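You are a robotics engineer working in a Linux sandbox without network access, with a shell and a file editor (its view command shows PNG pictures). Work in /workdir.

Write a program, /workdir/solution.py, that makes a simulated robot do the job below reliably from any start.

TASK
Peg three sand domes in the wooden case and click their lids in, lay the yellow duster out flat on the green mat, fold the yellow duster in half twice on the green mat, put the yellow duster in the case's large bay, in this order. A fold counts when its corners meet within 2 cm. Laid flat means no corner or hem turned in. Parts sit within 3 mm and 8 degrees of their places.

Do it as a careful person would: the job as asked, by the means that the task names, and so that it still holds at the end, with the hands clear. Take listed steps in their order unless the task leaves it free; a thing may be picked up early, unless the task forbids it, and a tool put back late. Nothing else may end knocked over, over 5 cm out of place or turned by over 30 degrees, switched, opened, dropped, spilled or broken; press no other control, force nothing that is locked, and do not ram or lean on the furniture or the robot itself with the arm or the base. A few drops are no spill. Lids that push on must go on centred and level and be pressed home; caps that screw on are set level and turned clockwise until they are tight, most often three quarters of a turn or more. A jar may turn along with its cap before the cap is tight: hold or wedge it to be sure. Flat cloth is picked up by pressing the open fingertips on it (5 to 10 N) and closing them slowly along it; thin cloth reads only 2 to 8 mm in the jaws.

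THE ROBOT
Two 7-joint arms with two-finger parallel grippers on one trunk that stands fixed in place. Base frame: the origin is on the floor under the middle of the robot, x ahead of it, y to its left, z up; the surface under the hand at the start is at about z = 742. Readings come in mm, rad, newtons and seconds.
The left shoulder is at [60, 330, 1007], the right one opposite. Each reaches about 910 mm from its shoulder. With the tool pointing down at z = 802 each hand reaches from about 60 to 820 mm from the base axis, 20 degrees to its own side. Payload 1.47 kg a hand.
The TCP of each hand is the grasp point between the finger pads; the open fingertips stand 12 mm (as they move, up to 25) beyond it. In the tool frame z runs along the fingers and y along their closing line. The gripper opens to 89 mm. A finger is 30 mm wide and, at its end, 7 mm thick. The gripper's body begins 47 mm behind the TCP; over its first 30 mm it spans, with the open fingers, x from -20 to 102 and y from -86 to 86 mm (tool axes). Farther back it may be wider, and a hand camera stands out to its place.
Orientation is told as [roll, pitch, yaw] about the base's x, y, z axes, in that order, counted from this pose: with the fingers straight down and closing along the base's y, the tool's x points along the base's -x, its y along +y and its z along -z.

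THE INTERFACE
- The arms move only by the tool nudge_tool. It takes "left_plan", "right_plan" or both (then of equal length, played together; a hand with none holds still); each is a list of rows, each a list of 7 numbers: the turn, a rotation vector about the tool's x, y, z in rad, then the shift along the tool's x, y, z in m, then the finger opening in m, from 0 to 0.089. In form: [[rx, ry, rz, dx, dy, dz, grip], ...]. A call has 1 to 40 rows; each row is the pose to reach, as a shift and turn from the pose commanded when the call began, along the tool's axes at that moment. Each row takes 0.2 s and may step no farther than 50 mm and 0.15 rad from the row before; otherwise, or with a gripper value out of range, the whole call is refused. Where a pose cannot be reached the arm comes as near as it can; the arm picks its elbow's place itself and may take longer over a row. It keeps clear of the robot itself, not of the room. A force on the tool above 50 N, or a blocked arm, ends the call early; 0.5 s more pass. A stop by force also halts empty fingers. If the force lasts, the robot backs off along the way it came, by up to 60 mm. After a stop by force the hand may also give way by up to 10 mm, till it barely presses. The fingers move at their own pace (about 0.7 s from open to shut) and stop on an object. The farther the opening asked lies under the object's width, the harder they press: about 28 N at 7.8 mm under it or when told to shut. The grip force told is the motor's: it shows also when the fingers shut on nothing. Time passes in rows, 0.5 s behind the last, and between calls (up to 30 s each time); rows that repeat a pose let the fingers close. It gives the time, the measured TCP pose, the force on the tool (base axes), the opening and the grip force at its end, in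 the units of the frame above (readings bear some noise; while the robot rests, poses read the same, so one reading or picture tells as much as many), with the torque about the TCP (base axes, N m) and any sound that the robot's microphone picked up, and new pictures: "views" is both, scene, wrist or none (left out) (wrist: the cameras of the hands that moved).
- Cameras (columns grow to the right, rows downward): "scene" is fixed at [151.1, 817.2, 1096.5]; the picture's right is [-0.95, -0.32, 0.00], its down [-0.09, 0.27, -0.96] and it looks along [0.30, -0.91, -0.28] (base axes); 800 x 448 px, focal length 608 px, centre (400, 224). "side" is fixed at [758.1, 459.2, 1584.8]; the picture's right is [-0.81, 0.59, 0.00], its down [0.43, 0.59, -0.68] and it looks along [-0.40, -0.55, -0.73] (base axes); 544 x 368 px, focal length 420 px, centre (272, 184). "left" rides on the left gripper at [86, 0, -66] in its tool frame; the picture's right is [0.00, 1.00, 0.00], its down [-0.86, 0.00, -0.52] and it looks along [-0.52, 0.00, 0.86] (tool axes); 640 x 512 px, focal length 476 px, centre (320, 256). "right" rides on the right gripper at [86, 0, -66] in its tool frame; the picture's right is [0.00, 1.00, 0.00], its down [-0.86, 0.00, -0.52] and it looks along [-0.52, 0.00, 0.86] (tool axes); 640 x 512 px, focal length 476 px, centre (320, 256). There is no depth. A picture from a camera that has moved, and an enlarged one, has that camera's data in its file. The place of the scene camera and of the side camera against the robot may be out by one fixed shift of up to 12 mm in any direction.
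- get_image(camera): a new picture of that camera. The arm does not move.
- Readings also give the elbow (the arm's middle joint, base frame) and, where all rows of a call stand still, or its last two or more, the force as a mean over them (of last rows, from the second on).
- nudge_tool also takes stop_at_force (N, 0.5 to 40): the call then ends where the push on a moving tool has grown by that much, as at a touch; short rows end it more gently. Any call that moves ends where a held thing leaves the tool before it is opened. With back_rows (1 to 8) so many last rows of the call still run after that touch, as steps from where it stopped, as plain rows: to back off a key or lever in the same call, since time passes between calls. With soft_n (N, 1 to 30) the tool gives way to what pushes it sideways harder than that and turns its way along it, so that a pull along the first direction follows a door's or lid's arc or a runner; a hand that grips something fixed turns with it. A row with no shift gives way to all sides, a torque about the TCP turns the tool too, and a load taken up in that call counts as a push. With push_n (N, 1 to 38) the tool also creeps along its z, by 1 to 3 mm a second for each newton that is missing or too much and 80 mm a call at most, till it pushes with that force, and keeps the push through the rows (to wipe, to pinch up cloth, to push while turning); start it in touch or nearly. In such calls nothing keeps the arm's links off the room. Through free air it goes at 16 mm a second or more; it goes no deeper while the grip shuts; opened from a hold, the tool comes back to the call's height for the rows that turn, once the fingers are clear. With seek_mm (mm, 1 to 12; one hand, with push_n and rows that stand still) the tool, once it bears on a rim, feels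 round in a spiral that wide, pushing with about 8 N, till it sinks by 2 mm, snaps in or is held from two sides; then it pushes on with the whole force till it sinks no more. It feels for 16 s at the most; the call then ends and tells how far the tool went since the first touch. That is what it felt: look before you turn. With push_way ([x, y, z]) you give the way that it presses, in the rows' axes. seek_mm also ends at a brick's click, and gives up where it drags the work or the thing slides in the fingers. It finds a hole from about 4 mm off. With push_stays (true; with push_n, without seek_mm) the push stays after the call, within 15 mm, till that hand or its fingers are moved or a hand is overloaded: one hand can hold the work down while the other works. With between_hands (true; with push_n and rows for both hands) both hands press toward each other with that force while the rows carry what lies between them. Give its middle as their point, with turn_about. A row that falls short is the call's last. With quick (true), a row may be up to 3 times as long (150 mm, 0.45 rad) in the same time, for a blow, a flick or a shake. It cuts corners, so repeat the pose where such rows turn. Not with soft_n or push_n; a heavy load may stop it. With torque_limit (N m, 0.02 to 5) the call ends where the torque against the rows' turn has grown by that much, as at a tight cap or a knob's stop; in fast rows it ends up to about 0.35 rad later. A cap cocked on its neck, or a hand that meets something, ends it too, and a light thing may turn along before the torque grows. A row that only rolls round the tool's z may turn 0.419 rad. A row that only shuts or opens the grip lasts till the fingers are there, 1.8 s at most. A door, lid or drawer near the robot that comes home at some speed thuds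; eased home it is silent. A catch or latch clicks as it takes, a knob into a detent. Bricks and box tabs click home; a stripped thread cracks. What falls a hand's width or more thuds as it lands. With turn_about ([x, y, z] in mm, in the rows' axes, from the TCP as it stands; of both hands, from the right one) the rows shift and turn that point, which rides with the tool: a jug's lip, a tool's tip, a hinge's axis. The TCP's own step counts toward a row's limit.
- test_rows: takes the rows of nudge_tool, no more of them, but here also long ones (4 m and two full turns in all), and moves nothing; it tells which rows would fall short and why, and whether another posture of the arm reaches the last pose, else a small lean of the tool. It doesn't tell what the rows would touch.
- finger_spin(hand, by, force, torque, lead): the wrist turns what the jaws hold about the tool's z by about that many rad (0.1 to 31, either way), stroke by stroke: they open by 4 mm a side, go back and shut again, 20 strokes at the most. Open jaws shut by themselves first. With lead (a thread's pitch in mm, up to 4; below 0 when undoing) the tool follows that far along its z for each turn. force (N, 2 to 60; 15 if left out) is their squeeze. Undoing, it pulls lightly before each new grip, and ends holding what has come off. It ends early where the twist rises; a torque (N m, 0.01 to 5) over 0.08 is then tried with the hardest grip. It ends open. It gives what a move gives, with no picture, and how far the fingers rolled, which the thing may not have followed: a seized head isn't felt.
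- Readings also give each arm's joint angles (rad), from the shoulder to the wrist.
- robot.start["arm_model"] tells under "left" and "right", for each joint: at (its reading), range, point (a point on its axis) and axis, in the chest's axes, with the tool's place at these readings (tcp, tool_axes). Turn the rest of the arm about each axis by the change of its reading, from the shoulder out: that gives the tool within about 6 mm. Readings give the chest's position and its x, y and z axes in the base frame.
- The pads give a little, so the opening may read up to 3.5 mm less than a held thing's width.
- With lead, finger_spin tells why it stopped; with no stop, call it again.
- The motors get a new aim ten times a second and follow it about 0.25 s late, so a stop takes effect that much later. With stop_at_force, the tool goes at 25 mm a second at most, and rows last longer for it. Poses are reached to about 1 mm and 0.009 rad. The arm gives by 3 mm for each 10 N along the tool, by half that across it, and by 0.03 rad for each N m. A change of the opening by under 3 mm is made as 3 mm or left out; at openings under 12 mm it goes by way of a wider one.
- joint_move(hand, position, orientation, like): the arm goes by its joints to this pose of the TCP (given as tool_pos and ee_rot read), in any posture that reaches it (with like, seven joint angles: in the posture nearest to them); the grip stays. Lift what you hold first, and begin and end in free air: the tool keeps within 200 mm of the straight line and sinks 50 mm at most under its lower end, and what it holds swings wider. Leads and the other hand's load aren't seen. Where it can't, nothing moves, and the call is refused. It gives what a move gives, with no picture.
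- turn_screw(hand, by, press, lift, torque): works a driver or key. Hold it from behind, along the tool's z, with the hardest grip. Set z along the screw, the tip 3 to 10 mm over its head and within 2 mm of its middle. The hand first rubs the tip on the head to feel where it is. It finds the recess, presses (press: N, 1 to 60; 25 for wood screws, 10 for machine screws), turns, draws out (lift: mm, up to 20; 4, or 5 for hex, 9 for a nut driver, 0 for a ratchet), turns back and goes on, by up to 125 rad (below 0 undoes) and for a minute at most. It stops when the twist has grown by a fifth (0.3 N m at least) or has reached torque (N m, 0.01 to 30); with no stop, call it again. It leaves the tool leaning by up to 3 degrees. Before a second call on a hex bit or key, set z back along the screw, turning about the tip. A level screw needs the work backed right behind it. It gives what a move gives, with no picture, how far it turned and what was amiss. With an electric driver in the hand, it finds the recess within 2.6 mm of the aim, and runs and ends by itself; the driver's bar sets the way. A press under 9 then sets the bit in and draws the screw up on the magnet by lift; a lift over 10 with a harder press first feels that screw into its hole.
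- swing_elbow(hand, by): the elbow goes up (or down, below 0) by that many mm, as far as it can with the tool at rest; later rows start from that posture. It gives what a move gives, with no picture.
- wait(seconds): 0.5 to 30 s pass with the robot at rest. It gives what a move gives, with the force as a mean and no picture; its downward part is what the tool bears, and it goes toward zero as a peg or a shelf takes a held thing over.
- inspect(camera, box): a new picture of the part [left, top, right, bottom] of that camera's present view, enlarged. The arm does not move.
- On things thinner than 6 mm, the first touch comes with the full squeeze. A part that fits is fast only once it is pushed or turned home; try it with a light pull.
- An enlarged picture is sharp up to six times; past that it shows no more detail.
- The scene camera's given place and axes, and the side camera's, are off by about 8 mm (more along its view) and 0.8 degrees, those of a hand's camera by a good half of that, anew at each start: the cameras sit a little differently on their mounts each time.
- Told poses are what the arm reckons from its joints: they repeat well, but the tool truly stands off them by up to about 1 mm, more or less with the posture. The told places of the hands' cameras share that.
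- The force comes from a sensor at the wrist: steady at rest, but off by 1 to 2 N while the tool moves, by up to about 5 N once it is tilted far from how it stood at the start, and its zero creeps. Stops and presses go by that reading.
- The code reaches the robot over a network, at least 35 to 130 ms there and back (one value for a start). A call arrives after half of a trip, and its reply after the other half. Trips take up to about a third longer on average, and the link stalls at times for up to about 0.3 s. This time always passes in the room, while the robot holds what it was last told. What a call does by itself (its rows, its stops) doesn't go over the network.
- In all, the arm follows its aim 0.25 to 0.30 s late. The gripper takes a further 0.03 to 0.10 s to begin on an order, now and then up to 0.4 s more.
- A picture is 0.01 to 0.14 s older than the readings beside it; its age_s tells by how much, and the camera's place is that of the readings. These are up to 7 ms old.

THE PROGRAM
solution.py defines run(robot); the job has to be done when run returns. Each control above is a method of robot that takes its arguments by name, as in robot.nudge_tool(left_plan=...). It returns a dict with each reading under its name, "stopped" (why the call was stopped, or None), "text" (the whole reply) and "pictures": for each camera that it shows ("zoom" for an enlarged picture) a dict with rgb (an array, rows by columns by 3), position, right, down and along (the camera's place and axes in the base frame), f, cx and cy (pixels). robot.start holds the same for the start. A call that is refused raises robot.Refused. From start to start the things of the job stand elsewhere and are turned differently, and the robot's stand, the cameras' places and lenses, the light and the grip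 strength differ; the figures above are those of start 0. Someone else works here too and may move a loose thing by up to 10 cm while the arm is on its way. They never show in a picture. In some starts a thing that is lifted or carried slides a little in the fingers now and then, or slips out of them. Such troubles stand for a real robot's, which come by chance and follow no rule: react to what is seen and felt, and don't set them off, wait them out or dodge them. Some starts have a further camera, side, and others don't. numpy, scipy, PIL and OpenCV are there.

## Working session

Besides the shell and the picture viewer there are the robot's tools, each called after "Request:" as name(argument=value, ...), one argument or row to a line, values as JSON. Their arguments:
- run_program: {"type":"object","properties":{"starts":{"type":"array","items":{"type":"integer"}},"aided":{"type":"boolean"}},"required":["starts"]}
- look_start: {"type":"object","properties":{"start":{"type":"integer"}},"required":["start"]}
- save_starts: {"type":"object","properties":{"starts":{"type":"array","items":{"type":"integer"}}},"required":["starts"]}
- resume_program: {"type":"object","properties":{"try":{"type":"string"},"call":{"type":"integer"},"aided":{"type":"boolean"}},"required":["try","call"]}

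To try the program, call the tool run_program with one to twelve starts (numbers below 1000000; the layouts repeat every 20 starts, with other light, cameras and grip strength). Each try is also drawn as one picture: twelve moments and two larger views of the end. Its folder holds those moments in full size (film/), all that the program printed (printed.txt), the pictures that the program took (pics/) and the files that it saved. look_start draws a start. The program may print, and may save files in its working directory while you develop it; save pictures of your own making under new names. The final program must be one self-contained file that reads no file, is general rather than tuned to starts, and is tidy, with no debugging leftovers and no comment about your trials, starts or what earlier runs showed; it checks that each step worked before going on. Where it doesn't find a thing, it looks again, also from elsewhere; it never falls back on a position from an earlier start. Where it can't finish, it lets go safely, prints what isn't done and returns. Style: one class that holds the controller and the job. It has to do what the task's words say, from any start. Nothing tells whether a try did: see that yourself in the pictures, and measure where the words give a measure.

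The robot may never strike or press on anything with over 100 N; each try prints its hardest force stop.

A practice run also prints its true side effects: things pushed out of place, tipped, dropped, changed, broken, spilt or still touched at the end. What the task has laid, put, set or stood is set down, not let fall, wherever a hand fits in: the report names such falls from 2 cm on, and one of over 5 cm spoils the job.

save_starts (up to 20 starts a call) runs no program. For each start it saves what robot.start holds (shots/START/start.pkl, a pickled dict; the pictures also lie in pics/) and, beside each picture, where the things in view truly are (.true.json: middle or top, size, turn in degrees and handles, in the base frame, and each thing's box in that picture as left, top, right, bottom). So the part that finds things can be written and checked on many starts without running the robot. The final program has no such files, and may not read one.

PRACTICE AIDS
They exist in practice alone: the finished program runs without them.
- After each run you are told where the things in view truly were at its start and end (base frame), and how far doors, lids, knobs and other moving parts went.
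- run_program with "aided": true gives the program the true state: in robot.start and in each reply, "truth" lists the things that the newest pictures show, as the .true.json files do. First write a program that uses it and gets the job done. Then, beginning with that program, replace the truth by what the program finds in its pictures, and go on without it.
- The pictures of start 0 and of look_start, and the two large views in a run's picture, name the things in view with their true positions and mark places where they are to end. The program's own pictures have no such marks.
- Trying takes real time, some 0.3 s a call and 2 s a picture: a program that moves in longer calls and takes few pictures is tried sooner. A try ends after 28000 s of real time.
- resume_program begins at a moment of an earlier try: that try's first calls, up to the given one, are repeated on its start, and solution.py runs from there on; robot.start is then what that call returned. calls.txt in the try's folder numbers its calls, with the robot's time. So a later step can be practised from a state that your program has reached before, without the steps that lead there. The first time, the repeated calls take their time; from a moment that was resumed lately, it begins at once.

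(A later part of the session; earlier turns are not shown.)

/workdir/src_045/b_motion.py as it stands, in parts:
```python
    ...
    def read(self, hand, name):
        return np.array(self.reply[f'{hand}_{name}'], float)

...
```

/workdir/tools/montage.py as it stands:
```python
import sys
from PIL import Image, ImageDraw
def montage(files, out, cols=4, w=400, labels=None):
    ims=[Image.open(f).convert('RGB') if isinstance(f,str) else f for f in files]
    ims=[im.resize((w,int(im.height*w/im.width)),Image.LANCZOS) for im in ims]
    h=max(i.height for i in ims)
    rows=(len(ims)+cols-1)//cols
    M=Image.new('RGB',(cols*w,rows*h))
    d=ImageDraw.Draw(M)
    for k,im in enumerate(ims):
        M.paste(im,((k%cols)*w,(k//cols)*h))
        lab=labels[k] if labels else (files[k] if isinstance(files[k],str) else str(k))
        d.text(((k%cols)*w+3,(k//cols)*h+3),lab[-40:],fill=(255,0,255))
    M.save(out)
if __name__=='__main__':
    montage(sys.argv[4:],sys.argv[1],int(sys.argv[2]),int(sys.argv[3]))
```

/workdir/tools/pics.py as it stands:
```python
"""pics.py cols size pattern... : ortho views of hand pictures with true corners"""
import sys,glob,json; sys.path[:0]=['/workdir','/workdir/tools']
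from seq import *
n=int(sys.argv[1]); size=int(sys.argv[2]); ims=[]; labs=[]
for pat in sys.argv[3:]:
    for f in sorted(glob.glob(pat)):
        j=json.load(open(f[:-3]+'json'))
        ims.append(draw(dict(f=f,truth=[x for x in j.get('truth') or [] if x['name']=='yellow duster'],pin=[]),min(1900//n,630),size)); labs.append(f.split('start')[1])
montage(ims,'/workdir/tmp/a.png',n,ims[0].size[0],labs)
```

```bash
cd /workdir; cat > tools/tr.py <<'E'
import sys,json,numpy as np
d,t0,t1=sys.argv[1],float(sys.argv[2]),float(sys.argv[3]); H=sys.argv[4:] or ['left','right']
for l in open('/workdir/runs/%s/track.txt'%d):
    r=json.loads(l)
    if t0<=r['t']<=t1:
        print(r['t'],' | '.join('%s %s F%s w%.0f el%s j%s'%(h[0],np.round(r[h+'_tool_pos']).astype(int).tolist(),np.round(r[h+'_wrist_force']).astype(int).tolist(),r[h+'_width'],np.round(r[h+'_elbow']).astype(int).tolist(),np.round(r[h+'_joint angles'],1).tolist()) for h in H), [x[:200] for x in r['text'] if x and not x.startswith(('hardest','stops so','left joints','right joints'))][:2])
E
python3 tools/tr.py 045_start82 287 298; echo; python3 tools/tr.py 045_start98 349 361; grep -h "STOPPED" -B3 runs/045_start*/log.txt | grep -A1 " press \| worked" | cut -c1-150 | grep -v '^--'
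```

```text
287.6 l [422, -129, 786] F[0, 0, 0] w3 el[250, 201, 1196] j[0.5, 0.7, 0.5, 1.6, -0.4, 1.0, -2.5] | r [480, -250, 1040] F[0, 0, 0] w89 el[65, -346, 1304] j[0.5, -0.2, -0.3, 2.0, -0.1, 1.3, 0.1] []
289.6 l [417, -133, 780] F[0, 0, 0] w3 el[220, 216, 1231] j[0.5, 0.6, 0.4, 2.0, -0.6, 0.4, -2.3] | r [480, -250, 1040] F[0, 0, 0] w89 el[65, -346, 1304] j[0.5, -0.2, -0.3, 2.0, -0.1, 1.3, 0.1] []
291.4 l [417, -133, 780] F[0, 0, 0] w3 el[220, 216, 1230] j[0.5, 0.6, 0.4, 2.0, -0.6, 0.4, -2.3] | r [431, -266, 797] F[0, 0, 0] w68 el[127, -311, 1296] j[0.5, 0.1, -0.3, 2.5, -0.1, 0.6, -0.6] []
292.9 l [416, -134, 780] F[0, 0, 0] w3 el[220, 216, 1230] j[0.5, 0.6, 0.4, 2.0, -0.6, 0.4, -2.3] | r [420, -264, 767] F[0, 0, 0] w68 el[143, -300, 1291] j[0.5, 0.1, -0.3, 2.6, -0.0, 0.5, -0.6] []
294.5 l [416, -134, 780] F[0, 0, 0] w3 el[220, 216, 1231] j[0.5, 0.6, 0.4, 2.0, -0.6, 0.4, -2.3] | r [421, -265, 762] F[-2, -3, 15] w69 el[146, -299, 1290] j[0.5, 0.1, -0.3, 2.6, -0.0, 0.5, -0.7] []
296.8 l [416, -134, 780] F[0, 0, 0] w3 el[220, 216, 1231] j[0.5, 0.6, 0.4, 2.0, -0.6, 0.4, -2.3] | r [425, -259, 769] F[0, 0, 0] w11 el[144, -299, 1291] j[0.5, 0.1, -0.3, 2.6, -0.0, 0.5, -0.6] ['stopped in row 9 (right hand): the force on the tool passed its limit at 50 N (the readings are from after the stop); the commanded pose is now the measured one']
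297.6 l [416, -133, 790] F[0, 0, 0] w3 el[216, 220, 1235] j[0.5, 0.5, 0.4, 2.0, -0.6, 0.4, -2.3] | r [425, -260, 769] F[0, 0, 0] w11 el[144, -299, 1291] j[0.5, 0.1, -0.3, 2.6, -0.0, 0.5, -0.6] []

349.8 l [482, 491, 1039] F[0, 0, 0] w89 el[84, 339, 1304] j[-0.4, -0.1, -0.0, 1.9, -0.0, 1.3, 0.0] | r [506, -109, 1199] F[0, 0, 0] w88 el[156, -236, 1273] j[0.9, 0.3, -0.2, 1.1, -0.4, 1.9, 2.1] []
352.5 l [482, 491, 1040] F[0, 0, 0] w89 el[83, 339, 1304] j[-0.4, -0.1, -0.0, 1.9, -0.0, 1.3, 0.0] | r [507, -109, 1198] F[0, 0, 0] w88 el[165, -247, 1273] j[0.6, 0.3, 0.1, 1.1, -0.5, 1.9, 2.1] []
353.8 l [482, 491, 1040] F[0, 0, 0] w89 el[83, 339, 1304] j[-0.4, -0.1, -0.0, 1.9, -0.0, 1.3, 0.0] | r [507, -109, 1199] F[0, 0, 0] w88 el[174, -253, 1271] j[0.5, 0.3, 0.3, 1.0, -0.6, 2.0, 2.2] []
356.1 l [482, 491, 1040] F[0, 0, 0] w89 el[83, 339, 1304] j[-0.4, -0.1, -0.0, 1.9, -0.0, 1.3, 0.0] | r [480, -199, 1040] F[0, 0, 0] w88 el[70, -321, 1304] j[0.2, -0.1, 0.1, 2.0, 0.0, 1.3, -0.0] []
359.9 l [447, -68, 853] F[0, 0, -1] w68 el[224, 242, 1240] j[0.4, 0.5, 0.5, 1.7, -0.3, 1.0, -2.6] | r [480, -199, 1039] F[0, 0, 0] w88 el[71, -321, 1304] j[0.2, -0.1, 0.1, 2.0, 0.0, 1.3, -0.0] ['left hand out of reach, approached as far as the arm can: row 16 (row 16: the arm would meet the other arm; short by 6.0 mm and 0.035 rad)']
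 810.5 press r [372.6, -353.7, 762.4] o[-2.18, -0.04, -0.06] F[-3.0, -1.2, 16.2] w67.5 ff5.6
 812.7 STOPPED stopped in row 9 (right hand): the force on the tool passed its limit at 50 N (the readings are from after the stop); the commanded pos
 294.5 press r [421.2, -265.1, 762.5] o[-2.27, -0.05, -0.06] F[-2.4, -3.2, 14.7] w69.3 ff1.9
 296.8 STOPPED stopped in row 9 (right hand): the force on the tool passed its limit at 50 N (the readings are from after the stop); the commanded pos
 549.3 press r [428.7, -259.7, 762.8] o[-2.34, -0.05, -0.05] F[-3.9, -2.8, 16.3] w68.2 ff6.4
 551.2 STOPPED stopped in row 7 (right hand): the force on the tool passed its limit at 50 N (the readings are from after the stop); the commanded pos
 254.1 press r [414.8, -273.3, 762.1] o[-2.27, -0.05, -0.06] F[-5.6, -2.9, 19.2] w66.0 ff6.2
 256.6 STOPPED stopped in row 10 (right hand): the force on the tool passed its limit at 50 N (the readings are from after the stop); the commanded po
 715.1 press r [402.3, -272.8, 761.4] o[-2.26, -0.05, -0.06] F[-4.8, -4.6, 20.7] w68.4 ff11.2
 717.8 worked r [407.6, -267.2, 767.9] o[-2.26, -0.05, -0.06] F[-6.6, -7.6, 20.3] w11.3 ff1.6
 718.6 STOPPED stopped in row 2 (right hand): the force on the tool passed its limit at 50 N (the readings are from after the stop); the commanded pos
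 436.1 press r [368.1, -405.5, 762.9] o[-2.2, -0.05, -0.06] F[-4.8, -2.6, 20.6] w65.2 ff8.0
 437.5 STOPPED stopped in row 4 (right hand): the force on the tool passed its limit at 50 N (the readings are from after the stop); the commanded pos
 540.7 press l [422.4, -71.8, 762.8] o[-6.72, -0.06, 0.03] F[-2.5, -0.1, 11.8] w64.5 ff0.1
 543.0 STOPPED stopped in row 9 (left hand): the force on the tool passed its limit at 50 N (the readings are from after the stop); the commanded pose
 309.9 press r [374.4, -354.0, 762.7] o[-2.24, -0.04, -0.05] F[-4.9, -2.5, 20.1] w65.6 ff9.1
 312.4 STOPPED stopped in row 10 (right hand): the force on the tool passed its limit at 50 N (the readings are from after the stop); the commanded po
 611.3 press l [419.1, -50.9, 768.3] o[-1.53, 0.01, -0.05] F[-0.7, 1.0, 6.2] w39.9 ff0.6 | r [694.1, -41.3, 767.6] o[-1.53, 0.0, 0.04] F[-1.5, -1.5, 6
 613.1 worked l [432.4, -50.8, 769.3] o[-1.54, 0.0, -0.05] F[-1.7, 0.3, 6.7] w11.6 ff0.1 | r [681.8, -41.8, 769.0] o[-1.54, 0.0, 0.05] F[1.6, -0.3, 5.
 614.8 shut l [437.3, -49.6, 769.0] o[-1.54, 0.0, -0.04] F[0.0, 0.0, 1.2] w0.0 ff20.3 | r [675.1, -42.0, 768.5] o[-1.54, 0.0, 0.05] F[-0.5, -0.7, 3.0]
 234.4 press r [386.3, -362.3, 762.1] o[-2.33, -0.05, -0.05] F[-3.6, -1.7, 16.4] w67.7 ff5.6
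 236.4 STOPPED stopped in row 8 (right hand): the force on the tool passed its limit at 50 N (the readings are from after the stop); the commanded pos
```

```bash
cd /workdir; awk '/FOLDED fold1/{f=1} f{print} /DONE/{if(f) exit}' runs/045_start95/log.txt | cut -c1-230 | grep -v "^ *$" | grep -v "stance\|PIC\| worked\| shut\| lifted\|elbow\|joints off"; ls runs/045_start95/*.png | sed 's/.*\///' | tr '\n' ' '
```

```text
 240.4 FOLDED fold1 [312. 165.] over [[4.0, 2.0], [2.0, -3.0]] wavy 4 blunt [1.0, 1.0, 3.0, 2.0] skew 5 rucks 0
 240.4 GAPS fold1 [[-154, -13, 3], [151, 12, 5], [158, 12, 1], [-154, -12, 1]] near [2.0, 8.0, 8.0, 2.0] max 313
 247.0 astride left [-6.65 -0.07  0.03] 0
 251.3 corner left 21 68 [439. -33.] [439. -32.]
 254.9 press l [442.3, -41.5, 762.2] o[-6.66, -0.06, 0.03] F[-3.4, 2.9, 16.9] w67.3 ff5.2
 264.7   TRUE pinched [[450, -46, 27], [744, -9, 5], [751, -9, 1], [453, -49, 21]]
 264.7 astride right [-2.28 -0.05 -0.06] 0
 264.7 way [-6.66  0.15 -0.15] 34
 270.2 corner right 21 68 [ 453. -200.] [ 450. -191.]
 273.7 press r [455.7, -185.7, 761.5] o[-2.27, -0.05, -0.05] F[-3.4, -2.6, 12.1] w69.3 ff0.0
 279.1   TRUE pinched [[450, -56, 21], [742, -16, 5], [749, -16, 1], [454, -59, 17]]
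 286.6 far left [753. -10.] [746.96401438 -15.52740427]
 286.6 far right [ 769. -175.] [ 759.07500615 -179.9202856 ]
 290.2 end l [735.6, -41.5, 785.4] o[-3.85, 0.1, -0.9] F[0.7, -4.9, 2.3] w2.3 ff23.9 | r [743.1, -153.5, 787.0] o[-5.42, 0.0, 0.8] F[-1.4, 5.1, -0.4] w2.6 ff18.6
 290.2   TRUE end [[735, -50, 36], [740, -16, 5], [747, -16, 1], [735, -58, 27]]
 294.4   TRUE freed [[738, -27, 24], [741, -16, 5], [747, -16, 1], [739, -38, 28]]
 294.4 GAPS freed [[-3, -3, 24], [0, 8, 5], [6, 8, 1], [-2, -14, 28]] near [12.0, 7.0, 7.0, 12.0] max 36
 300.8 OVER case [539.7, 200.37, -0.0] board [504.76, 401.24, 0.0] {'dome': [[404, 410], [485, 452], [573, 455]], 'lid': [[511, 336], [446, 355], [457, 405], [483, 486], [583, 486], [373, 425], [600, 447]]}
 309.7   TRUE corners [[738, -27, 766], [741, -16, 747], [747, -16, 743], [739, -38, 770]] open 0.26 top 770.0 dist [22, 7, 35, 11, 27, 31]
 309.7 FOLDED raw [156. 165.] over [[2.0, -3.0], [3.0, -1.0]] wavy 6 blunt [4.0, 4.0, 3.0, 2.0] skew 1 rucks 150
 309.7 GAPS raw [[-3, -3, 24], [0, 8, 5], [6, 8, 1], [-2, -14, 28]] near [12.0, 7.0, 7.0, 12.0] max 36
 316.8 press r [677.1, -104.2, 761.2] o[-3.11, 0.0, -0.0] F[-0.9, -1.1, 4.3] w80.5 ff0.7
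 320.5 slid r [578.1, -52.8, 761.2] o[-4.72, 0.0, 0.0] F[0.8, -1.3, 3.9] w80.5 ff1.5
 324.0   TRUE corners [[654, -119, 761], [663, -120, 748], [663, -126, 743], [647, -118, 767]] open 0.26 top 767.0 dist [15, 7, 29, 9, 21, 24]
 324.0 FOLDED slid [165. 156.] over [[1.0, 3.0], [2.0, 2.0]] wavy 3 blunt [2.0, 2.0, 2.0, 1.0] skew 3 rucks 47
 324.0 GAPS slid [[-3, 2, 19], [6, 1, 6], [6, -5, 1], [-10, 3, 25]] near [9.0, 8.0, 8.0, 9.0] max 30
 331.2 press r [607.3, -76.1, 770.7] o[-2.33, 0.0, -0.0] F[-2.3, -0.9, 5.2] w11.6 ff0.0
 334.0 ironed r [629.6, -97.4, 762.9] o[-2.33, -0.0, 0.0] F[-1.7, 0.6, 3.7] w74.9 ff0.7
 335.3   TRUE ironed [[687, -143, 9], [687, -143, 5], [686, -148, 1], [686, -142, 13]]
 335.3 GAPS ironed [[0, 1, 9], [0, 1, 5], [0, -4, 1], [0, 2, 13]] near [4.0, 4.0, 6.0, 4.0] max 13
 342.8 press r [548.0, -76.9, 770.8] o[-3.9, 0.0, -0.0] F[-1.4, -0.4, 3.0] w11.9 ff0.1
 345.6 ironed r [527.4, -98.9, 762.7] o[-3.9, 0.0, -0.0] F[0.1, 0.8, 2.7] w74.9 ff1.5
 346.9   TRUE ironed [[686, -143, 9], [687, -143, 5], [686, -148, 1], [686, -142, 14]]
 346.9 GAPS ironed [[0, 1, 9], [1, 1, 5], [0, -4, 1], [0, 2, 14]] near [4.0, 4.0, 6.0, 5.0] max 14
 349.5   TRUE corners [[686, -143, 751], [687, -143, 747], [686, -148, 743], [686, -142, 756]] open 0.26 top 766.0 dist [4, 6, 14, 5, 9, 9]
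 349.5 FOLDED fold2 [165. 156.] over [[7.0, 7.0], [1.0, 0.0]] wavy 3 blunt [3.0, 2.0, 4.0, 1.0] skew 0 rucks 0
 349.5 GAPS fold2 [[0, 1, 9], [1, 1, 5], [0, -4, 1], [0, 2, 14]] near [4.0, 4.0, 6.0, 5.0] max 14
 349.5   TRUE before [[686, -143, 9], [687, -143, 5], [686, -148, 1], [686, -142, 14]]
 355.9 astride left [-2.3   0.05  0.06] 0
 358.7 corner left 26 76 [682.   9.] [676.   3.]
 362.4 press l [669.1, -7.8, 760.4] o[-2.31, 0.05, 0.05] F[-4.0, 0.8, 15.7] w75.2 ff5.7
 374.2 short left 7.7 0.007 []
 374.2   TRUE pinched [[689, -130, 4], [685, -125, 3], [687, -137, 1], [691, -128, 12]]
 374.2 astride right [-0.73 -0.06  0.05] 0
 374.2 way [-2.31 -0.25 -0.4 ] 32
 379.9 corner right 26 76 [508.  -1.] [515.   4.]
 383.8 press r [526.0, -2.4, 757.0] o[-0.73, -0.05, 0.05] F[-2.5, -2.1, 12.8] w81.5 ff6.3
 389.0 short right 6.1 0.005 []
 389.0   TRUE pinched [[686, -114, 4], [681, -108, 3], [686, -138, 1], [689, -114, 15]]
 390.8 leg l [653.7, -0.9, 812.6] o[-2.29, -0.1, -0.11] F[0.0, 0.5, 0.0] w4.3 ff23.6 | r [535.0, -12.9, 813.8] o[-0.73, 0.25, 0.1] F[-0.6, -1.3, 0.5] w3.3 ff19.9
 390.8   TRUE leg [[683, -97, 2], [677, -89, 3], [685, -124, 1], [686, -97, 12]]
 390.8 GAPS leg [[0, 5, 2], [-6, 13, 3], [2, -22, 1], [3, 5, 12]] near [10.0, 10.0, 27.0, 10.0] max 36
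 393.8 leg l [636.4, 95.9, 831.9] o[-2.36, -0.2, -0.1] F[0.1, 0.3, 0.8] w4.3 ff23.7 | r [513.8, 92.9, 830.4] o[-0.79, 0.35, 0.1] F[-0.4, -0.6, 0.0] w3.3 ff19.8
 393.8   TRUE leg [[660, 22, 3], [654, 31, 4], [665, -8, 1], [662, 19, 14]]
 393.8 GAPS leg [[0, 6, 3], [-6, 15, 4], [5, -24, 1], [2, 3, 14]] near [11.0, 11.0, 30.0, 12.0] max 41
 397.0 leg l [637.4, 216.1, 830.0] o[-2.36, -0.2, -0.1] F[-0.2, 0.6, 0.8] w4.3 ff23.5 | r [512.9, 209.6, 828.8] o[-0.79, 0.35, 0.2] F[-0.4, -0.6, 0.4] w3.3 ff20.3
 397.0   TRUE leg [[664, 134, 11], [658, 145, 11], [663, 97, 7], [662, 131, 16]]
 397.0 GAPS leg [[2, 7, 11], [-4, 18, 11], [1, -30, 7], [0, 4, 16]] near [6.0, 13.0, 35.0, 6.0] max 48
 399.4 leg l [638.3, 271.3, 794.7] o[-2.36, -0.25, -0.1] F[0.2, 0.0, 0.9] w4.3 ff23.7 | r [513.5, 264.2, 793.6] o[-0.79, 0.35, 0.2] F[-0.4, -0.7, 0.3] w3.3 ff20.6
 399.4   TRUE leg [[664, 166, 14], [658, 180, 12], [662, 135, 13], [664, 167, 16]]
 399.4 GAPS leg [[2, 4, 14], [-4, 18, 12], [0, -27, 13], [2, 5, 16]] near [2.0, 15.0, 31.0, 2.0] max 45
 399.4 end l [638.3, 271.3, 794.7] o[-2.36, -0.25, -0.1] F[0.2, 0.0, 0.9] w4.3 ff23.7 | r [513.5, 264.2, 793.6] o[-0.79, 0.35, 0.2] F[-0.4, -0.7, 0.3] w3.3 ff20.6
 399.4   TRUE end [[664, 166, 15], [658, 180, 12], [662, 135, 13], [664, 167, 16]]
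 403.4   TRUE freed [[665, 157, 12], [661, 175, 10], [661, 132, 8], [664, 158, 20]]
 403.4 GAPS freed [[2, 2, 12], [-2, 20, 10], [-2, -24, 8], [1, 2, 20]] near [8.0, 19.0, 26.0, 8.0] max 43
 406.5 FOLDED bay [165. 156.] over [[-1.0, -1.0], [11.0, 2.0]] wavy 5 blunt [1.0, 4.0, 1.0, 2.0] skew 6 rucks 387
 406.5 GAPS bay [[2, 2, 12], [-2, 20, 10], [-2, -24, 8], [1, 2, 20]] near [8.0, 19.0, 26.0, 8.0] max 43
 406.5 in bay [ 89. 100.]
 406.5 DONE True
film.png p01_A_left.png p02_A_right.png p03_B_left.png p04_B_right.png p05_C_left.png p06_C_right.png p07_C_left.png p08_C_right.png p09_over_left.png p10_top_right.png p11_top_right.png p12_top_right.png p13_top_right.png p14_top_right.png p15_corner_left.png p16_corner_right.png p17_fold1_right.png p18_zfold1_right.png p19_zfold1_right.png p20_astride_left.png p21_pinched_left.png p22_astride_right.png p23_pinched_right.png p24_corner_left.png p25_over_left.png p26_raw_right.png p27_slid_right.png p28_ironed_right.png p29_ironed_right.png p30_fold2_right.png p31_zfold2_right.png p32_astride_left.png p33_pinched_left.png p34_astride_right.png p35_pinched_right.png p36_leg.png p37_leg.png p38_leg.png p39_leg.png p40_bay_left.png p41_zbay_left.png p42_top_right.png p43_top_right.png p44_top_right.png p45_top_right.png p46_top_right.png p47_top_right.png p48_top_right.png p49_top_right.png p50_top_right.png p51_top_right.png p52_top_right.png p53_corner_left.png p54_corner_right.png p55_fold1_right.png p56_zfold1_right.png p57_zfold1_right.png 
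```

```bash
cd /workdir; python3 tools/pics.py 4 480 'runs/045_start95/p2[6-9]*.png' 'runs/045_start95/p3[0-9]*.png' 'runs/045_start95/p4[01]*.png'
```

```text
Traceback (most recent call last):
  File "/workdir/tools/pics.py", line 7, in <module>
    j=json.load(open(f[:-3]+'json'))
                ~~~~^^^^^^^^^^^^^^^
FileNotFoundError: [Errno 2] No such file or directory: 'runs/045_start95/p36_leg.json'
```

View /workdir/tmp/a.png

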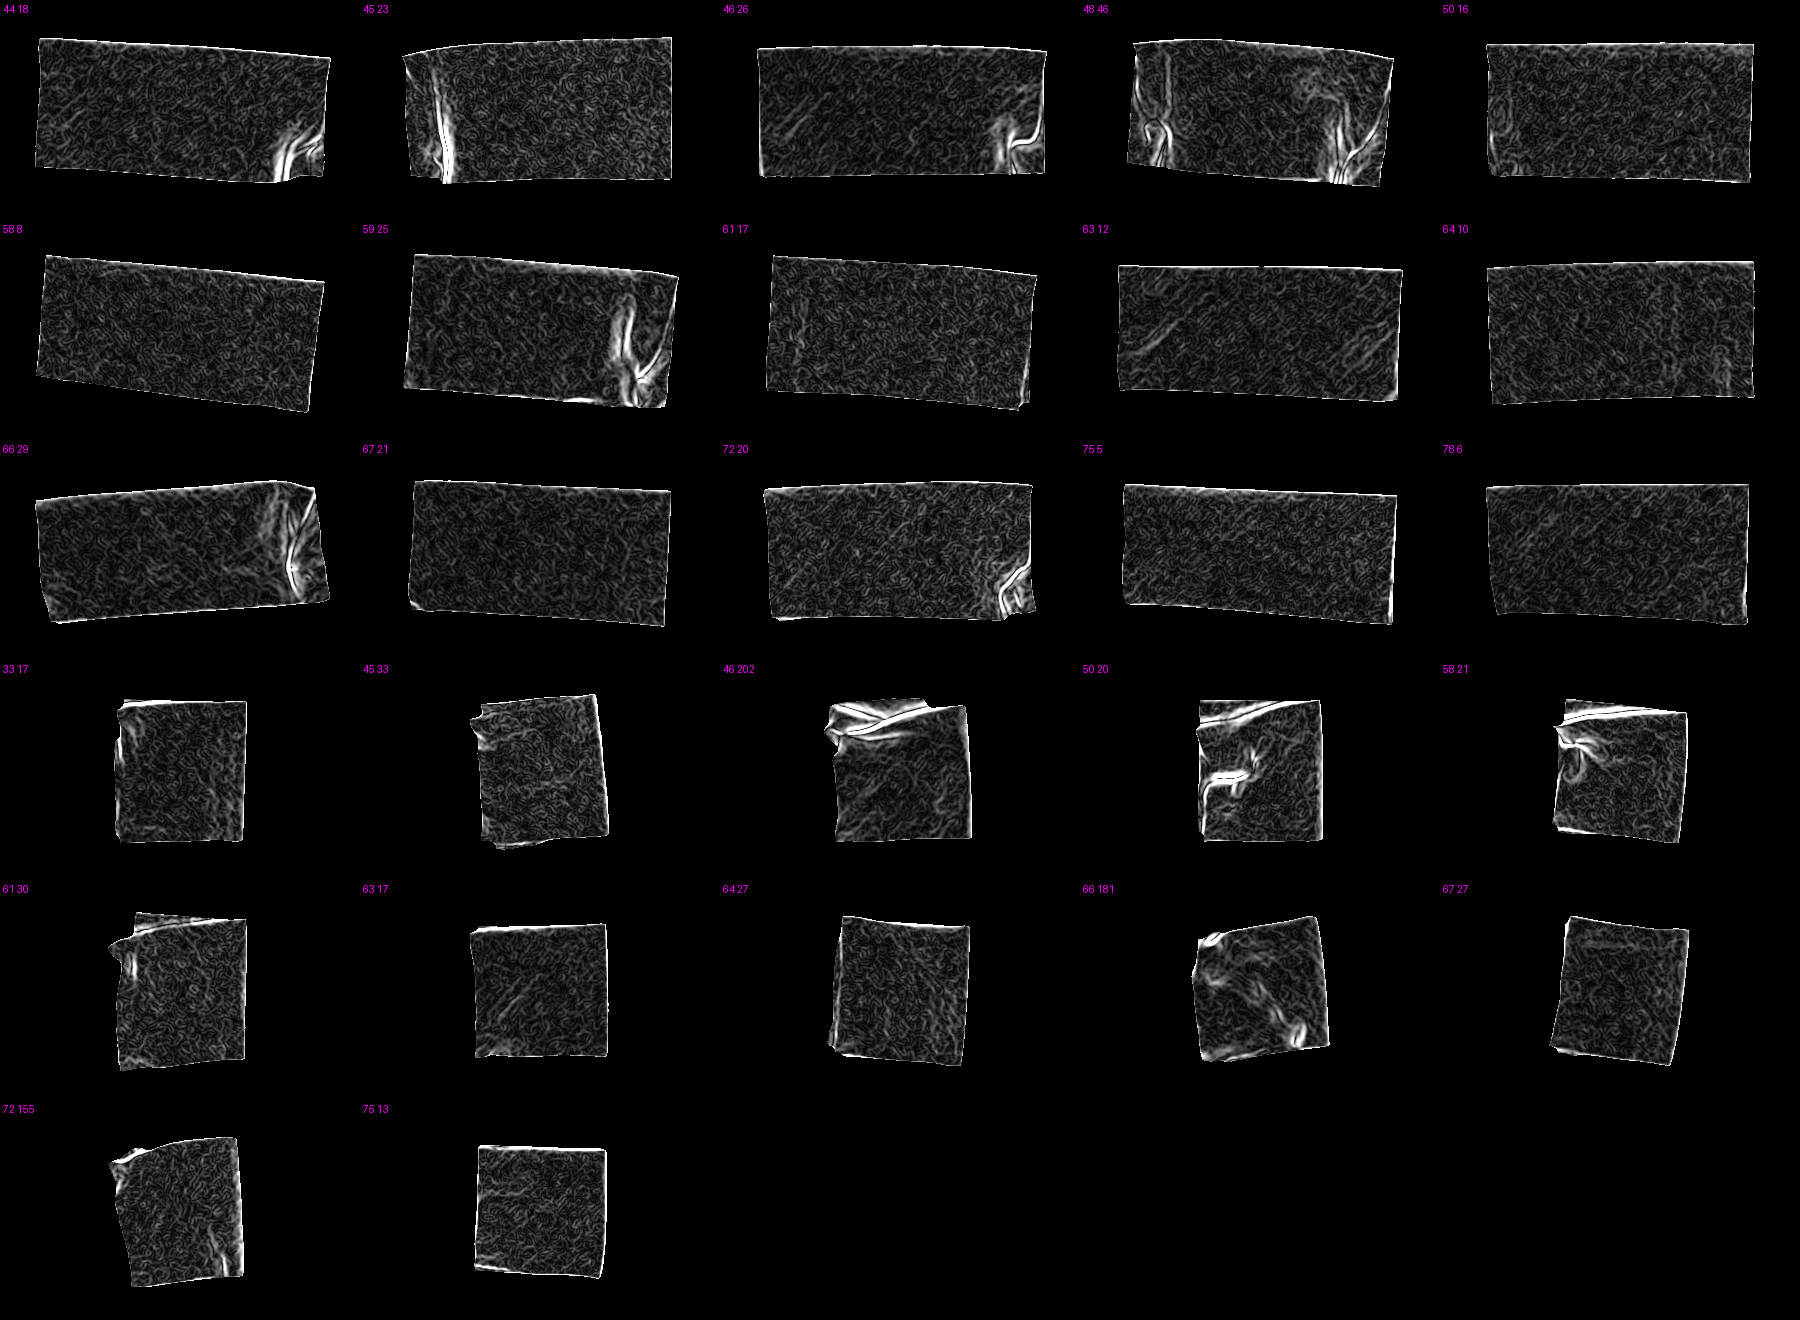

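```bash
cd /workdir; python3 tools/montage.py tmp/a.png 4 460 runs/045_start95/p2[6-9]*.png runs/045_start95/p3[0-9]*.png runs/045_start95/p4[01]*.png
```

```text
(no output)
```

View /workdir/tmp/a.png

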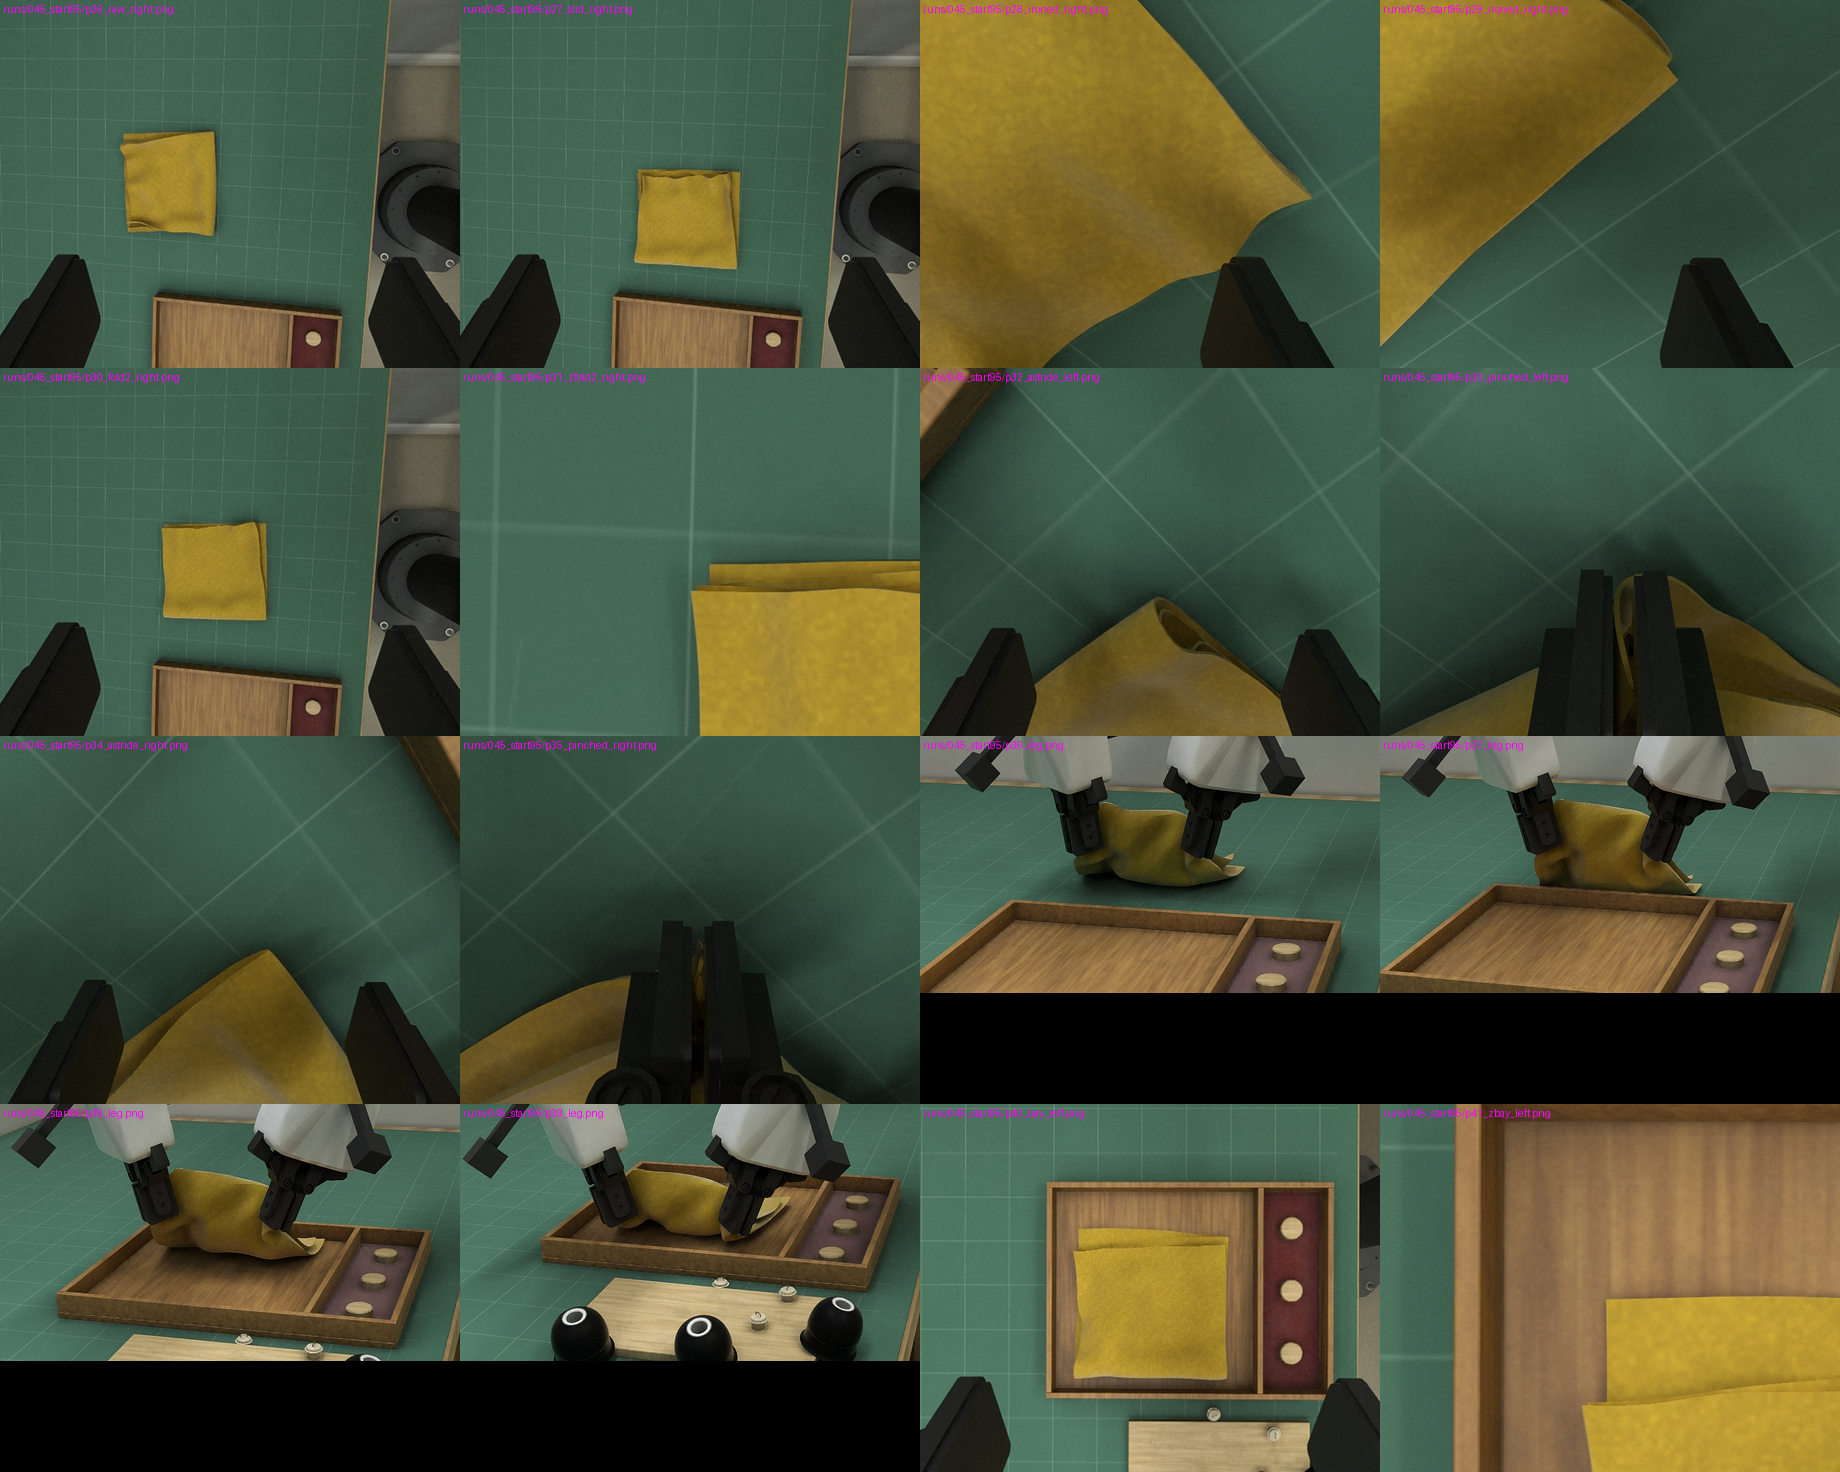

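```bash
cd /workdir; for f in runs/044_start*/log.txt runs/045_start*/log.txt; do python3 - $f <<'E'
import sys,re
L=open(sys.argv[1]).read().split('\n'); on=False; out=[]
for l in L:
    if ' astride left' in l and not on: on=True; out=[]
    if not on: continue
    m=re.search(r'(press|worked|shut|lifted) ([lr]) \[.*?, ([\d.]+)\] o.*F\[.*, ([-\d.]+)\] w([\d.]+)',l)
    if m and m[1] in('press','worked'): out.append('%s%s%s'%(m[2] if m[1]=='press' else '', 'F',round(float(m[4]))))
    if m and m[1]=='lifted': out.append('w'+m[5])
    m=re.search(r'TRUE pinched (.*)',l)
    if m: out.append(str(sorted([c[2] for c in eval(m[1])]))+';')
    m=re.search(r'GAPS (freed).* max (\d+)',l)
    if m or 'TROUBLE!' in l: print(sys.argv[1][5:16],' '.join(out),m[2] if m else l[16:50]); on=False
E
done
```

```text
044_start61 lF7 F8 w2.4 [1, 3, 33, 39]; rF12 F9 w2.0 [1, 3, 34, 40]; 38
044_start63 lF9 F8 w2.7 [5, 7, 26, 34]; rF9 F7 w1.9 [5, 7, 25, 35]; 38
044_start63 lF11 F6 w3.4 [21, 29, 42, 59]; rF10 F6 w2.7 [20, 28, 42, 58]; 40
044_start64 lF8 F8 w2.8 [3, 15, 25, 57]; rF6 F7 w3.1 [3, 15, 26, 57]; 25
044_start64 lF10 F7 w2.8 [4, 26, 26, 45]; rF8 F7 w1.8 [4, 25, 26, 46]; 80
044_start66 lF8 F9 w2.5 [4, 10, 23, 41]; rF9 F7 w1.5 [4, 10, 23, 47]; 174
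044_start66 lF9 F7 w3.5 [7, 35, 37, 51]; rF7 F6 w8.8 [11, 35, 38, 51]; 166
044_start67 lF7 F7 w4.6 [3, 5, 24, 45]; rF9 F5 w1.9 [3, 5, 23, 44]; 31
044_start67 lF6 F7 w4.9 [31, 44, 46, 49]; rF9 F7 w6.1 [34, 45, 46, 49]; 30
044_start72 lF7 F7 w2.9 [6, 7, 27, 38]; rF8 F8 w2.9 [5, 7, 29, 56]; 145
044_start72 lF7 F7 w4.7 [14, 30, 33, 47]; rF6 F6 w3.2 [1, 19, 33, 47]; 151
044_start75 lF6 F9 w2.9 [10, 10, 30, 30]; rF9 F7 w2.1 [11, 11, 30, 31]; 18
044_start75 lF8 F6 w4.0 [9, 26, 44, 51]; rF8 F7 w11.2 [9, 25, 42, 51]; 124
044_start78 lF7 F8 w2.8 [1, 4, 28, 34]; rF8 F10 w0.0 [1, 4, 28, 36]; rF8 stopped in row 11 (right hand): th
045_start80  stopped in row 3 (left hand): the 
045_start80 lF16 F18 w3.3 [1, 4, 24, 25]; rF16 F18 w2.7 [1, 4, 16, 18]; a hand fell short of its aim
045_start80 lF17 F17 w2.7 [4, 5, 18, 45]; rF16 stopped in row 9 (right hand): the
045_start82 lF18 F17 w3.1 [1, 3, 17, 25]; rF15 stopped in row 9 (right hand): the
045_start82 lF21 F17 w2.4 [1, 4, 9, 33]; rF16 stopped in row 7 (right hand): the
045_start83 lF17 F17 w3.6 [7, 10, 21, 34]; rF19 stopped in row 10 (right hand): th
045_start83 lF10 F19 w2.4 [1, 7, 19, 29]; rF21 F20 stopped in row 2 (right hand): the
045_start86 lF19 F16 w2.9 [3, 3, 24, 30]; rF21 stopped in row 4 (right hand): the
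045_start89  a hand fell short of its aim
045_start91 lF12 stopped in row 9 (left hand): the 
045_start93 lF18 F18 w3.7 [1, 4, 24, 31]; rF20 stopped in row 10 (right hand): th
045_start93 lF16 F18 w2.4 [1, 9, 32, 38]; rF16 F16 w2.0 [1, 10, 25, 34]; 175
045_start95 lF17 F18 w3.6 [1, 5, 21, 27]; rF12 F18 w2.6 [1, 5, 17, 21]; 36
045_start95 lF16 F16 w4.3 [1, 3, 4, 12]; rF13 F17 w3.3 [1, 3, 4, 15]; 43
045_start95  a hand fell short of its aim
045_start97 lF17 F16 w3.0 [2, 4, 25, 29]; rF16 stopped in row 8 (right hand): the
045_start98  a hand fell short of its aim
045_start98  a hand fell short of its aim
```

```bash
cd /workdir; for s in 85 94 98; do grep -h "corners \[\|TRUE look\|RELAY\|FLAT\|PIC.*corner" runs/045_start$s/log.txt | grep -v "TRUE corners" | grep -B4 -A0 RELAY | cut -c1-200| head -9; done; python3 tools/tr.py 045_start80 552 560 right; python3 tools/tr.py 045_start89 560 567 left; grep -B12 "558.8 short" runs/045_start80/log.txt | cut -c1-150
```

```text
 354.1 FLAT
 376.1 PIC p24_corner_right
 376.1 corners [405. -64.] 311 {'left': None, 'right': array([ 723.42308691, -106.2587926 ])}
 376.1   TRUE look [[448, -124, 34], [674, -125, 36], [723, -105, 1], [430, -111, 1]]
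 376.1 RELAY
 386.6 PIC p26_corner_right
 386.6 corners [405. -64.] 311 {'left': None, 'right': array([ 721.40907756, -104.90847152])}
 386.6   TRUE look [[449, -124, 34], [674, -126, 36], [721, -103, 1], [428, -114, 1]]
 386.6 RELAY
 336.8 FLAT
 359.5 PIC p22_corner_right
 359.5 corners [431. -17.] 328 {'left': None, 'right': array([743.15980167, -40.53145073])}
 359.5   TRUE look [[507, -63, 1], [476, -81, 32], [718, -79, 35], [725, -45, 1]]
 359.5 RELAY
 369.9 PIC p24_corner_right
 369.9 corners [431. -17.] 328 {'left': None, 'right': None}
 369.9   TRUE look [[497, -76, 1], [477, -81, 33], [717, -79, 34], [726, -35, 1]]
 369.9 RELAY
 792.7 FLAT
 815.8 PIC p44_corner_right
 815.8 corners [429. -21.] 334 {'left': array([407.50711544, -44.39234357]), 'right': None}
 815.8   TRUE look [[408, -45, 3], [466, -86, 38], [712, -88, 56], [742, -30, 1]]
 815.8 RELAY
 827.4 PIC p46_corner_right
 827.4 corners [429. -21.] 334 {'left': array([405.13184326, -43.74369864]), 'right': None}
 827.4   TRUE look [[405, -45, 4], [466, -85, 36], [713, -88, 56], [740, -27, 1]]
 827.4 RELAY
553.8 r [605, -314, 854] F[-2, 10, 0] w2 el[291, -335, 1194] j[0.1, 0.7, -0.5, 1.6, 1.1, 1.6, 1.5] []
555.8 r [637, -318, 811] F[-4, 20, 0] w2 el[323, -344, 1147] j[0.0, 0.9, -0.5, 1.3, 1.1, 1.6, 1.5] []
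557.3 r [643, -317, 786] F[-5, 28, 2] w3 el[323, -333, 1147] j[0.1, 0.9, -0.5, 1.4, 1.1, 1.5, 1.5] []
558.8 r [645, -343, 793] F[0, 0, 0] w26 el[320, -337, 1152] j[0.1, 0.9, -0.5, 1.4, 1.1, 1.5, 1.5] []
560.6 l [505, -348, 771] F[0, 1, 3] w0 el[255, 110, 1052] j[0.8, 1.3, 0.5, 0.9, -0.8, 0.6, -0.2] []
564.0 l [415, -351, 770] F[27, 0, 14] w0 el[223, 104, 1112] j[0.9, 1.0, 0.3, 1.3, -1.0, 0.5, 0.2] []
565.8 l [389, -355, 785] F[0, 1, 0] w0 el[221, 109, 1125] j[0.9, 1.0, 0.4, 1.3, -0.9, 0.5, 0.2] []
 546.7   TRUE pinched [[639, -188, 4], [348, -222, 18], [348, -220, 16], [634, -185, 1]]
 546.7 PIC p38_pinched_right
 553.8 short right 9.7 0.022 []
 553.8 far left [ 650. -178.] [ 638.131447   -184.33208745]
 553.8 far right [ 674. -341.] [ 659.05402012 -349.60934261]
 553.8 stance cost 0.01 gap 63 [[-3.82, 0.05, -0.85], [-5.39, -0.15, 0.85]]
 555.8 short left 6.8 0.011 []
 555.8 short right 8.5 0.026 []
 555.8 stance cost 0.01 gap 62 [[-3.82, 0.05, -0.85], [-5.39, -0.1, 0.8]]
 557.3 short right 7.5 0.013 []
 557.3 end l [629.0, -216.2, 787.8] o[-3.82, 0.05, -0.86] F[4.7, -27.0, -0.5] w3.3 ff28.5 | r [643.4, -316.6, 786.3] o[-5.38, -0.11, 0.81] F[-4.7, 27.
 557.3   TRUE end [[638, -188, 8], [635, -232, 37], [637, -235, 39], [634, -185, 1]]
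 558.8 short left 19.7 0.048 []
 558.8 short right 26.3 0.057 []
```

```bash
cd /workdir; awk '/^ 7[0-9][0-9]\./{print}' runs/045_start93/log.txt | grep -v "stance\| shut\|elbow\|joints off" | cut -c1-220 | sed -n 6,40p; python3 tools/tr.py 045_start93 768 790 | cut -c1-250 | sed 's/el\[[^]]*\] j\[[^]]*\]//g'; ls runs/045_start93/*.png | tail -14
```

```text
 707.1 GAPS released [[-163, 18, 1], [-162, 9, 3], [168, -8, 8], [157, -19, 1]] near [9.0, 9.0, 17.0, 17.0] max 332
 717.8 held l [415.2, -177.6, 771.2] o[-4.78, 0.1, -0.2] F[-0.2, 0.8, 4.0] w0.0 ff17.9 | r [633.8, -195.8, 769.5] o[-1.63, -0.1, 0.1] F[-2.2, -1.6, 8.0] w0.0 ff20.0
 719.6 stroked l [377.8, -174.9, 770.3] o[-4.78, 0.11, -0.2] F[2.8, 0.2, 4.0] w0.0 ff18.0 | r [633.8, -195.8, 769.5] o[-1.63, -0.1, 0.1] F[-2.4, -1.7, 8.3] w0.0 ff20.9
 720.7 short right 6.3 0.006 []
 727.0 held l [454.7, -182.0, 771.1] o[-4.78, 0.1, -0.2] F[-1.4, 1.5, 7.5] w0.0 ff18.5 | r [671.1, -198.2, 769.5] o[-1.63, -0.1, 0.1] F[-1.2, -0.8, 2.9] w0.0 ff19.8
 728.8 stroked l [457.4, -182.3, 771.0] o[-4.78, 0.1, -0.2] F[3.2, -0.9, 5.8] w0.0 ff18.3 | r [708.6, -199.7, 769.8] o[-1.63, -0.11, 0.1] F[-6.4, -0.3, 6.3] w0.0 ff20.0
 734.8 PIC p42_fold1_right
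 734.8   TRUE corners [[393, -161, 743], [395, -168, 745], [722, -176, 752], [708, -191, 743]] open 0.51 top 756.0 dist [7, 327, 22, 316, 329, 313]
 734.8 FOLDED fold1 [330. 156.] over [[9.0, 2.0], [-5.0, -2.0]] wavy 5 blunt [1.0, 4.0, 2.0, 2.0] skew 5 rucks 0
 734.8 GAPS fold1 [[-162, 13, 1], [-160, 6, 3], [168, -2, 10], [154, -17, 1]] near [8.0, 8.0, 22.0, 22.0] max 329
 734.8 PIC p43_zfold1_right
 734.8 PIC p44_zfold1_right
 738.9 astride left [-6.86 -0.07  0.04] 0
 743.3 corner left 21 68 [ 395. -161.] [ 395. -161.]
 746.8 press l [396.9, -172.4, 762.2] o[-6.86, -0.05, 0.04] F[-3.3, 4.2, 16.4] w66.3 ff5.2
 749.5 worked l [403.5, -177.5, 768.1] o[-6.87, -0.06, 0.04] F[-5.2, 8.1, 17.6] w12.9 ff3.3
 752.2 short left 6.3 0.009 []
 752.2 lifted l [404.7, -178.6, 786.3] o[-6.86, -0.06, 0.05] F[0.6, -0.6, -0.3] w2.4 ff24.1
 752.2   TRUE pinched [[400, -175, 32], [406, -179, 38], [721, -176, 9], [707, -190, 1]]
 752.2 astride right [-2.41 -0.06 -0.05] 0
 752.2 way [-6.86  0.25 -0.2 ] 30
 756.1 PIC p47_astride_right
 756.1 corner right 21 68 [ 387. -317.] [ 381. -313.]
 759.8 press r [387.9, -308.1, 762.5] o[-2.42, -0.05, -0.05] F[-5.2, -3.5, 15.8] w66.3 ff5.4
 762.4 worked r [393.1, -302.4, 768.2] o[-2.42, -0.06, -0.05] F[-7.8, -4.9, 16.1] w11.6 ff1.1
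 764.9 lifted r [394.9, -300.1, 791.4] o[-2.41, -0.06, -0.05] F[-0.6, -0.3, -0.3] w2.0 ff23.0
 764.9   TRUE pinched [[396, -182, 25], [399, -185, 34], [713, -173, 10], [700, -187, 1]]
 764.9 PIC p48_pinched_right
 772.4 far left [ 728. -175.] [ 719.56789863 -170.6673315 ]
 772.4 far right [ 727. -329.] [ 720.17872665 -326.59439506]
 776.1 end l [699.3, -198.9, 787.5] o[-3.98, 0.3, -0.75] F[0.3, -0.1, 0.1] w2.4 ff24.8 | r [710.3, -298.7, 785.0] o[-5.55, -0.05, 0.85] F[-0.4, -0.6, 0.2] w2.0 ff23.1
 776.1   TRUE end [[707, -211, 41], [674, -321, 3], [718, -170, 13], [705, -182, 1]]
 780.5   TRUE freed [[719, -153, 16], [674, -322, 3], [718, -169, 10], [704, -183, 1]]
 780.5 GAPS freed [[15, 54, 16], [-30, -115, 3], [14, 38, 10], [0, 24, 1]] near [17.0, 142.0, 17.0, 22.0] max 175
 784.2 OVER case [489.28, 50.98, -0.0] board [454.34, 252.18, -0.0] {'dome': [[364, 221], [554, 296], [365, 296]], 'lid': [[434, 320], [562, 212], [470, 178]]}
772.4 l [658, -195, 860] F[0, 0, 0] w2  | r [658, -299, 859] F[0, -1, 0] w2  []
774.8 l [694, -194, 811] F[0, 0, 0] w2  | r [701, -300, 811] F[0, -1, 0] w2  []
776.1 l [699, -199, 788] F[0, 0, 0] w2  | r [710, -299, 785] F[0, -1, 0] w2  []
777.8 l [699, -198, 790] F[0, 0, 0] w26  | r [711, -299, 793] F[0, -1, 0] w26  []
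779.4 l [711, -154, 791] F[0, 0, 0] w26  | r [721, -343, 794] F[0, -1, 1] w26  []
780.5 l [710, -153, 834] F[0, 0, 0] w26  | r [721, -344, 838] F[0, 0, 0] w26  []
784.2 l [491, 182, 1181] F[0, 0, 0] w88  | r [480, -350, 1040] F[0, -1, 0] w89  []
790.0 l [480, 340, 1039] F[1, 0, 0] w88  | r [509, -215, 1200] F[-1, 0, -1] w89  []
runs/045_start93/p41_corner_right.png
runs/045_start93/p42_fold1_right.png
runs/045_start93/p43_zfold1_right.png
runs/045_start93/p44_zfold1_right.png
runs/045_start93/p45_astride_left.png
runs/045_start93/p46_pinched_left.png
runs/045_start93/p47_astride_right.png
runs/045_start93/p48_pinched_right.png
runs/045_start93/p49_corner_left.png
runs/045_start93/p50_over_left.png
runs/045_start93/p51_raw_right.png
runs/045_start93/p52_slid_right.png
runs/045_start93/p53_ironed_right.png
runs/045_start93/p54_ironed_right.png
```

```bash
cd /workdir; python3 tools/montage.py tmp/a.png 4 440 runs/045_start93/p4[2-9]*.png runs/045_start93/p51*.png runs/045_start95/p2[0-4]*.png runs/045_start85/p23_corner_left.png runs/045_start98/p44_corner_right.png
```

```text
(no output)
```

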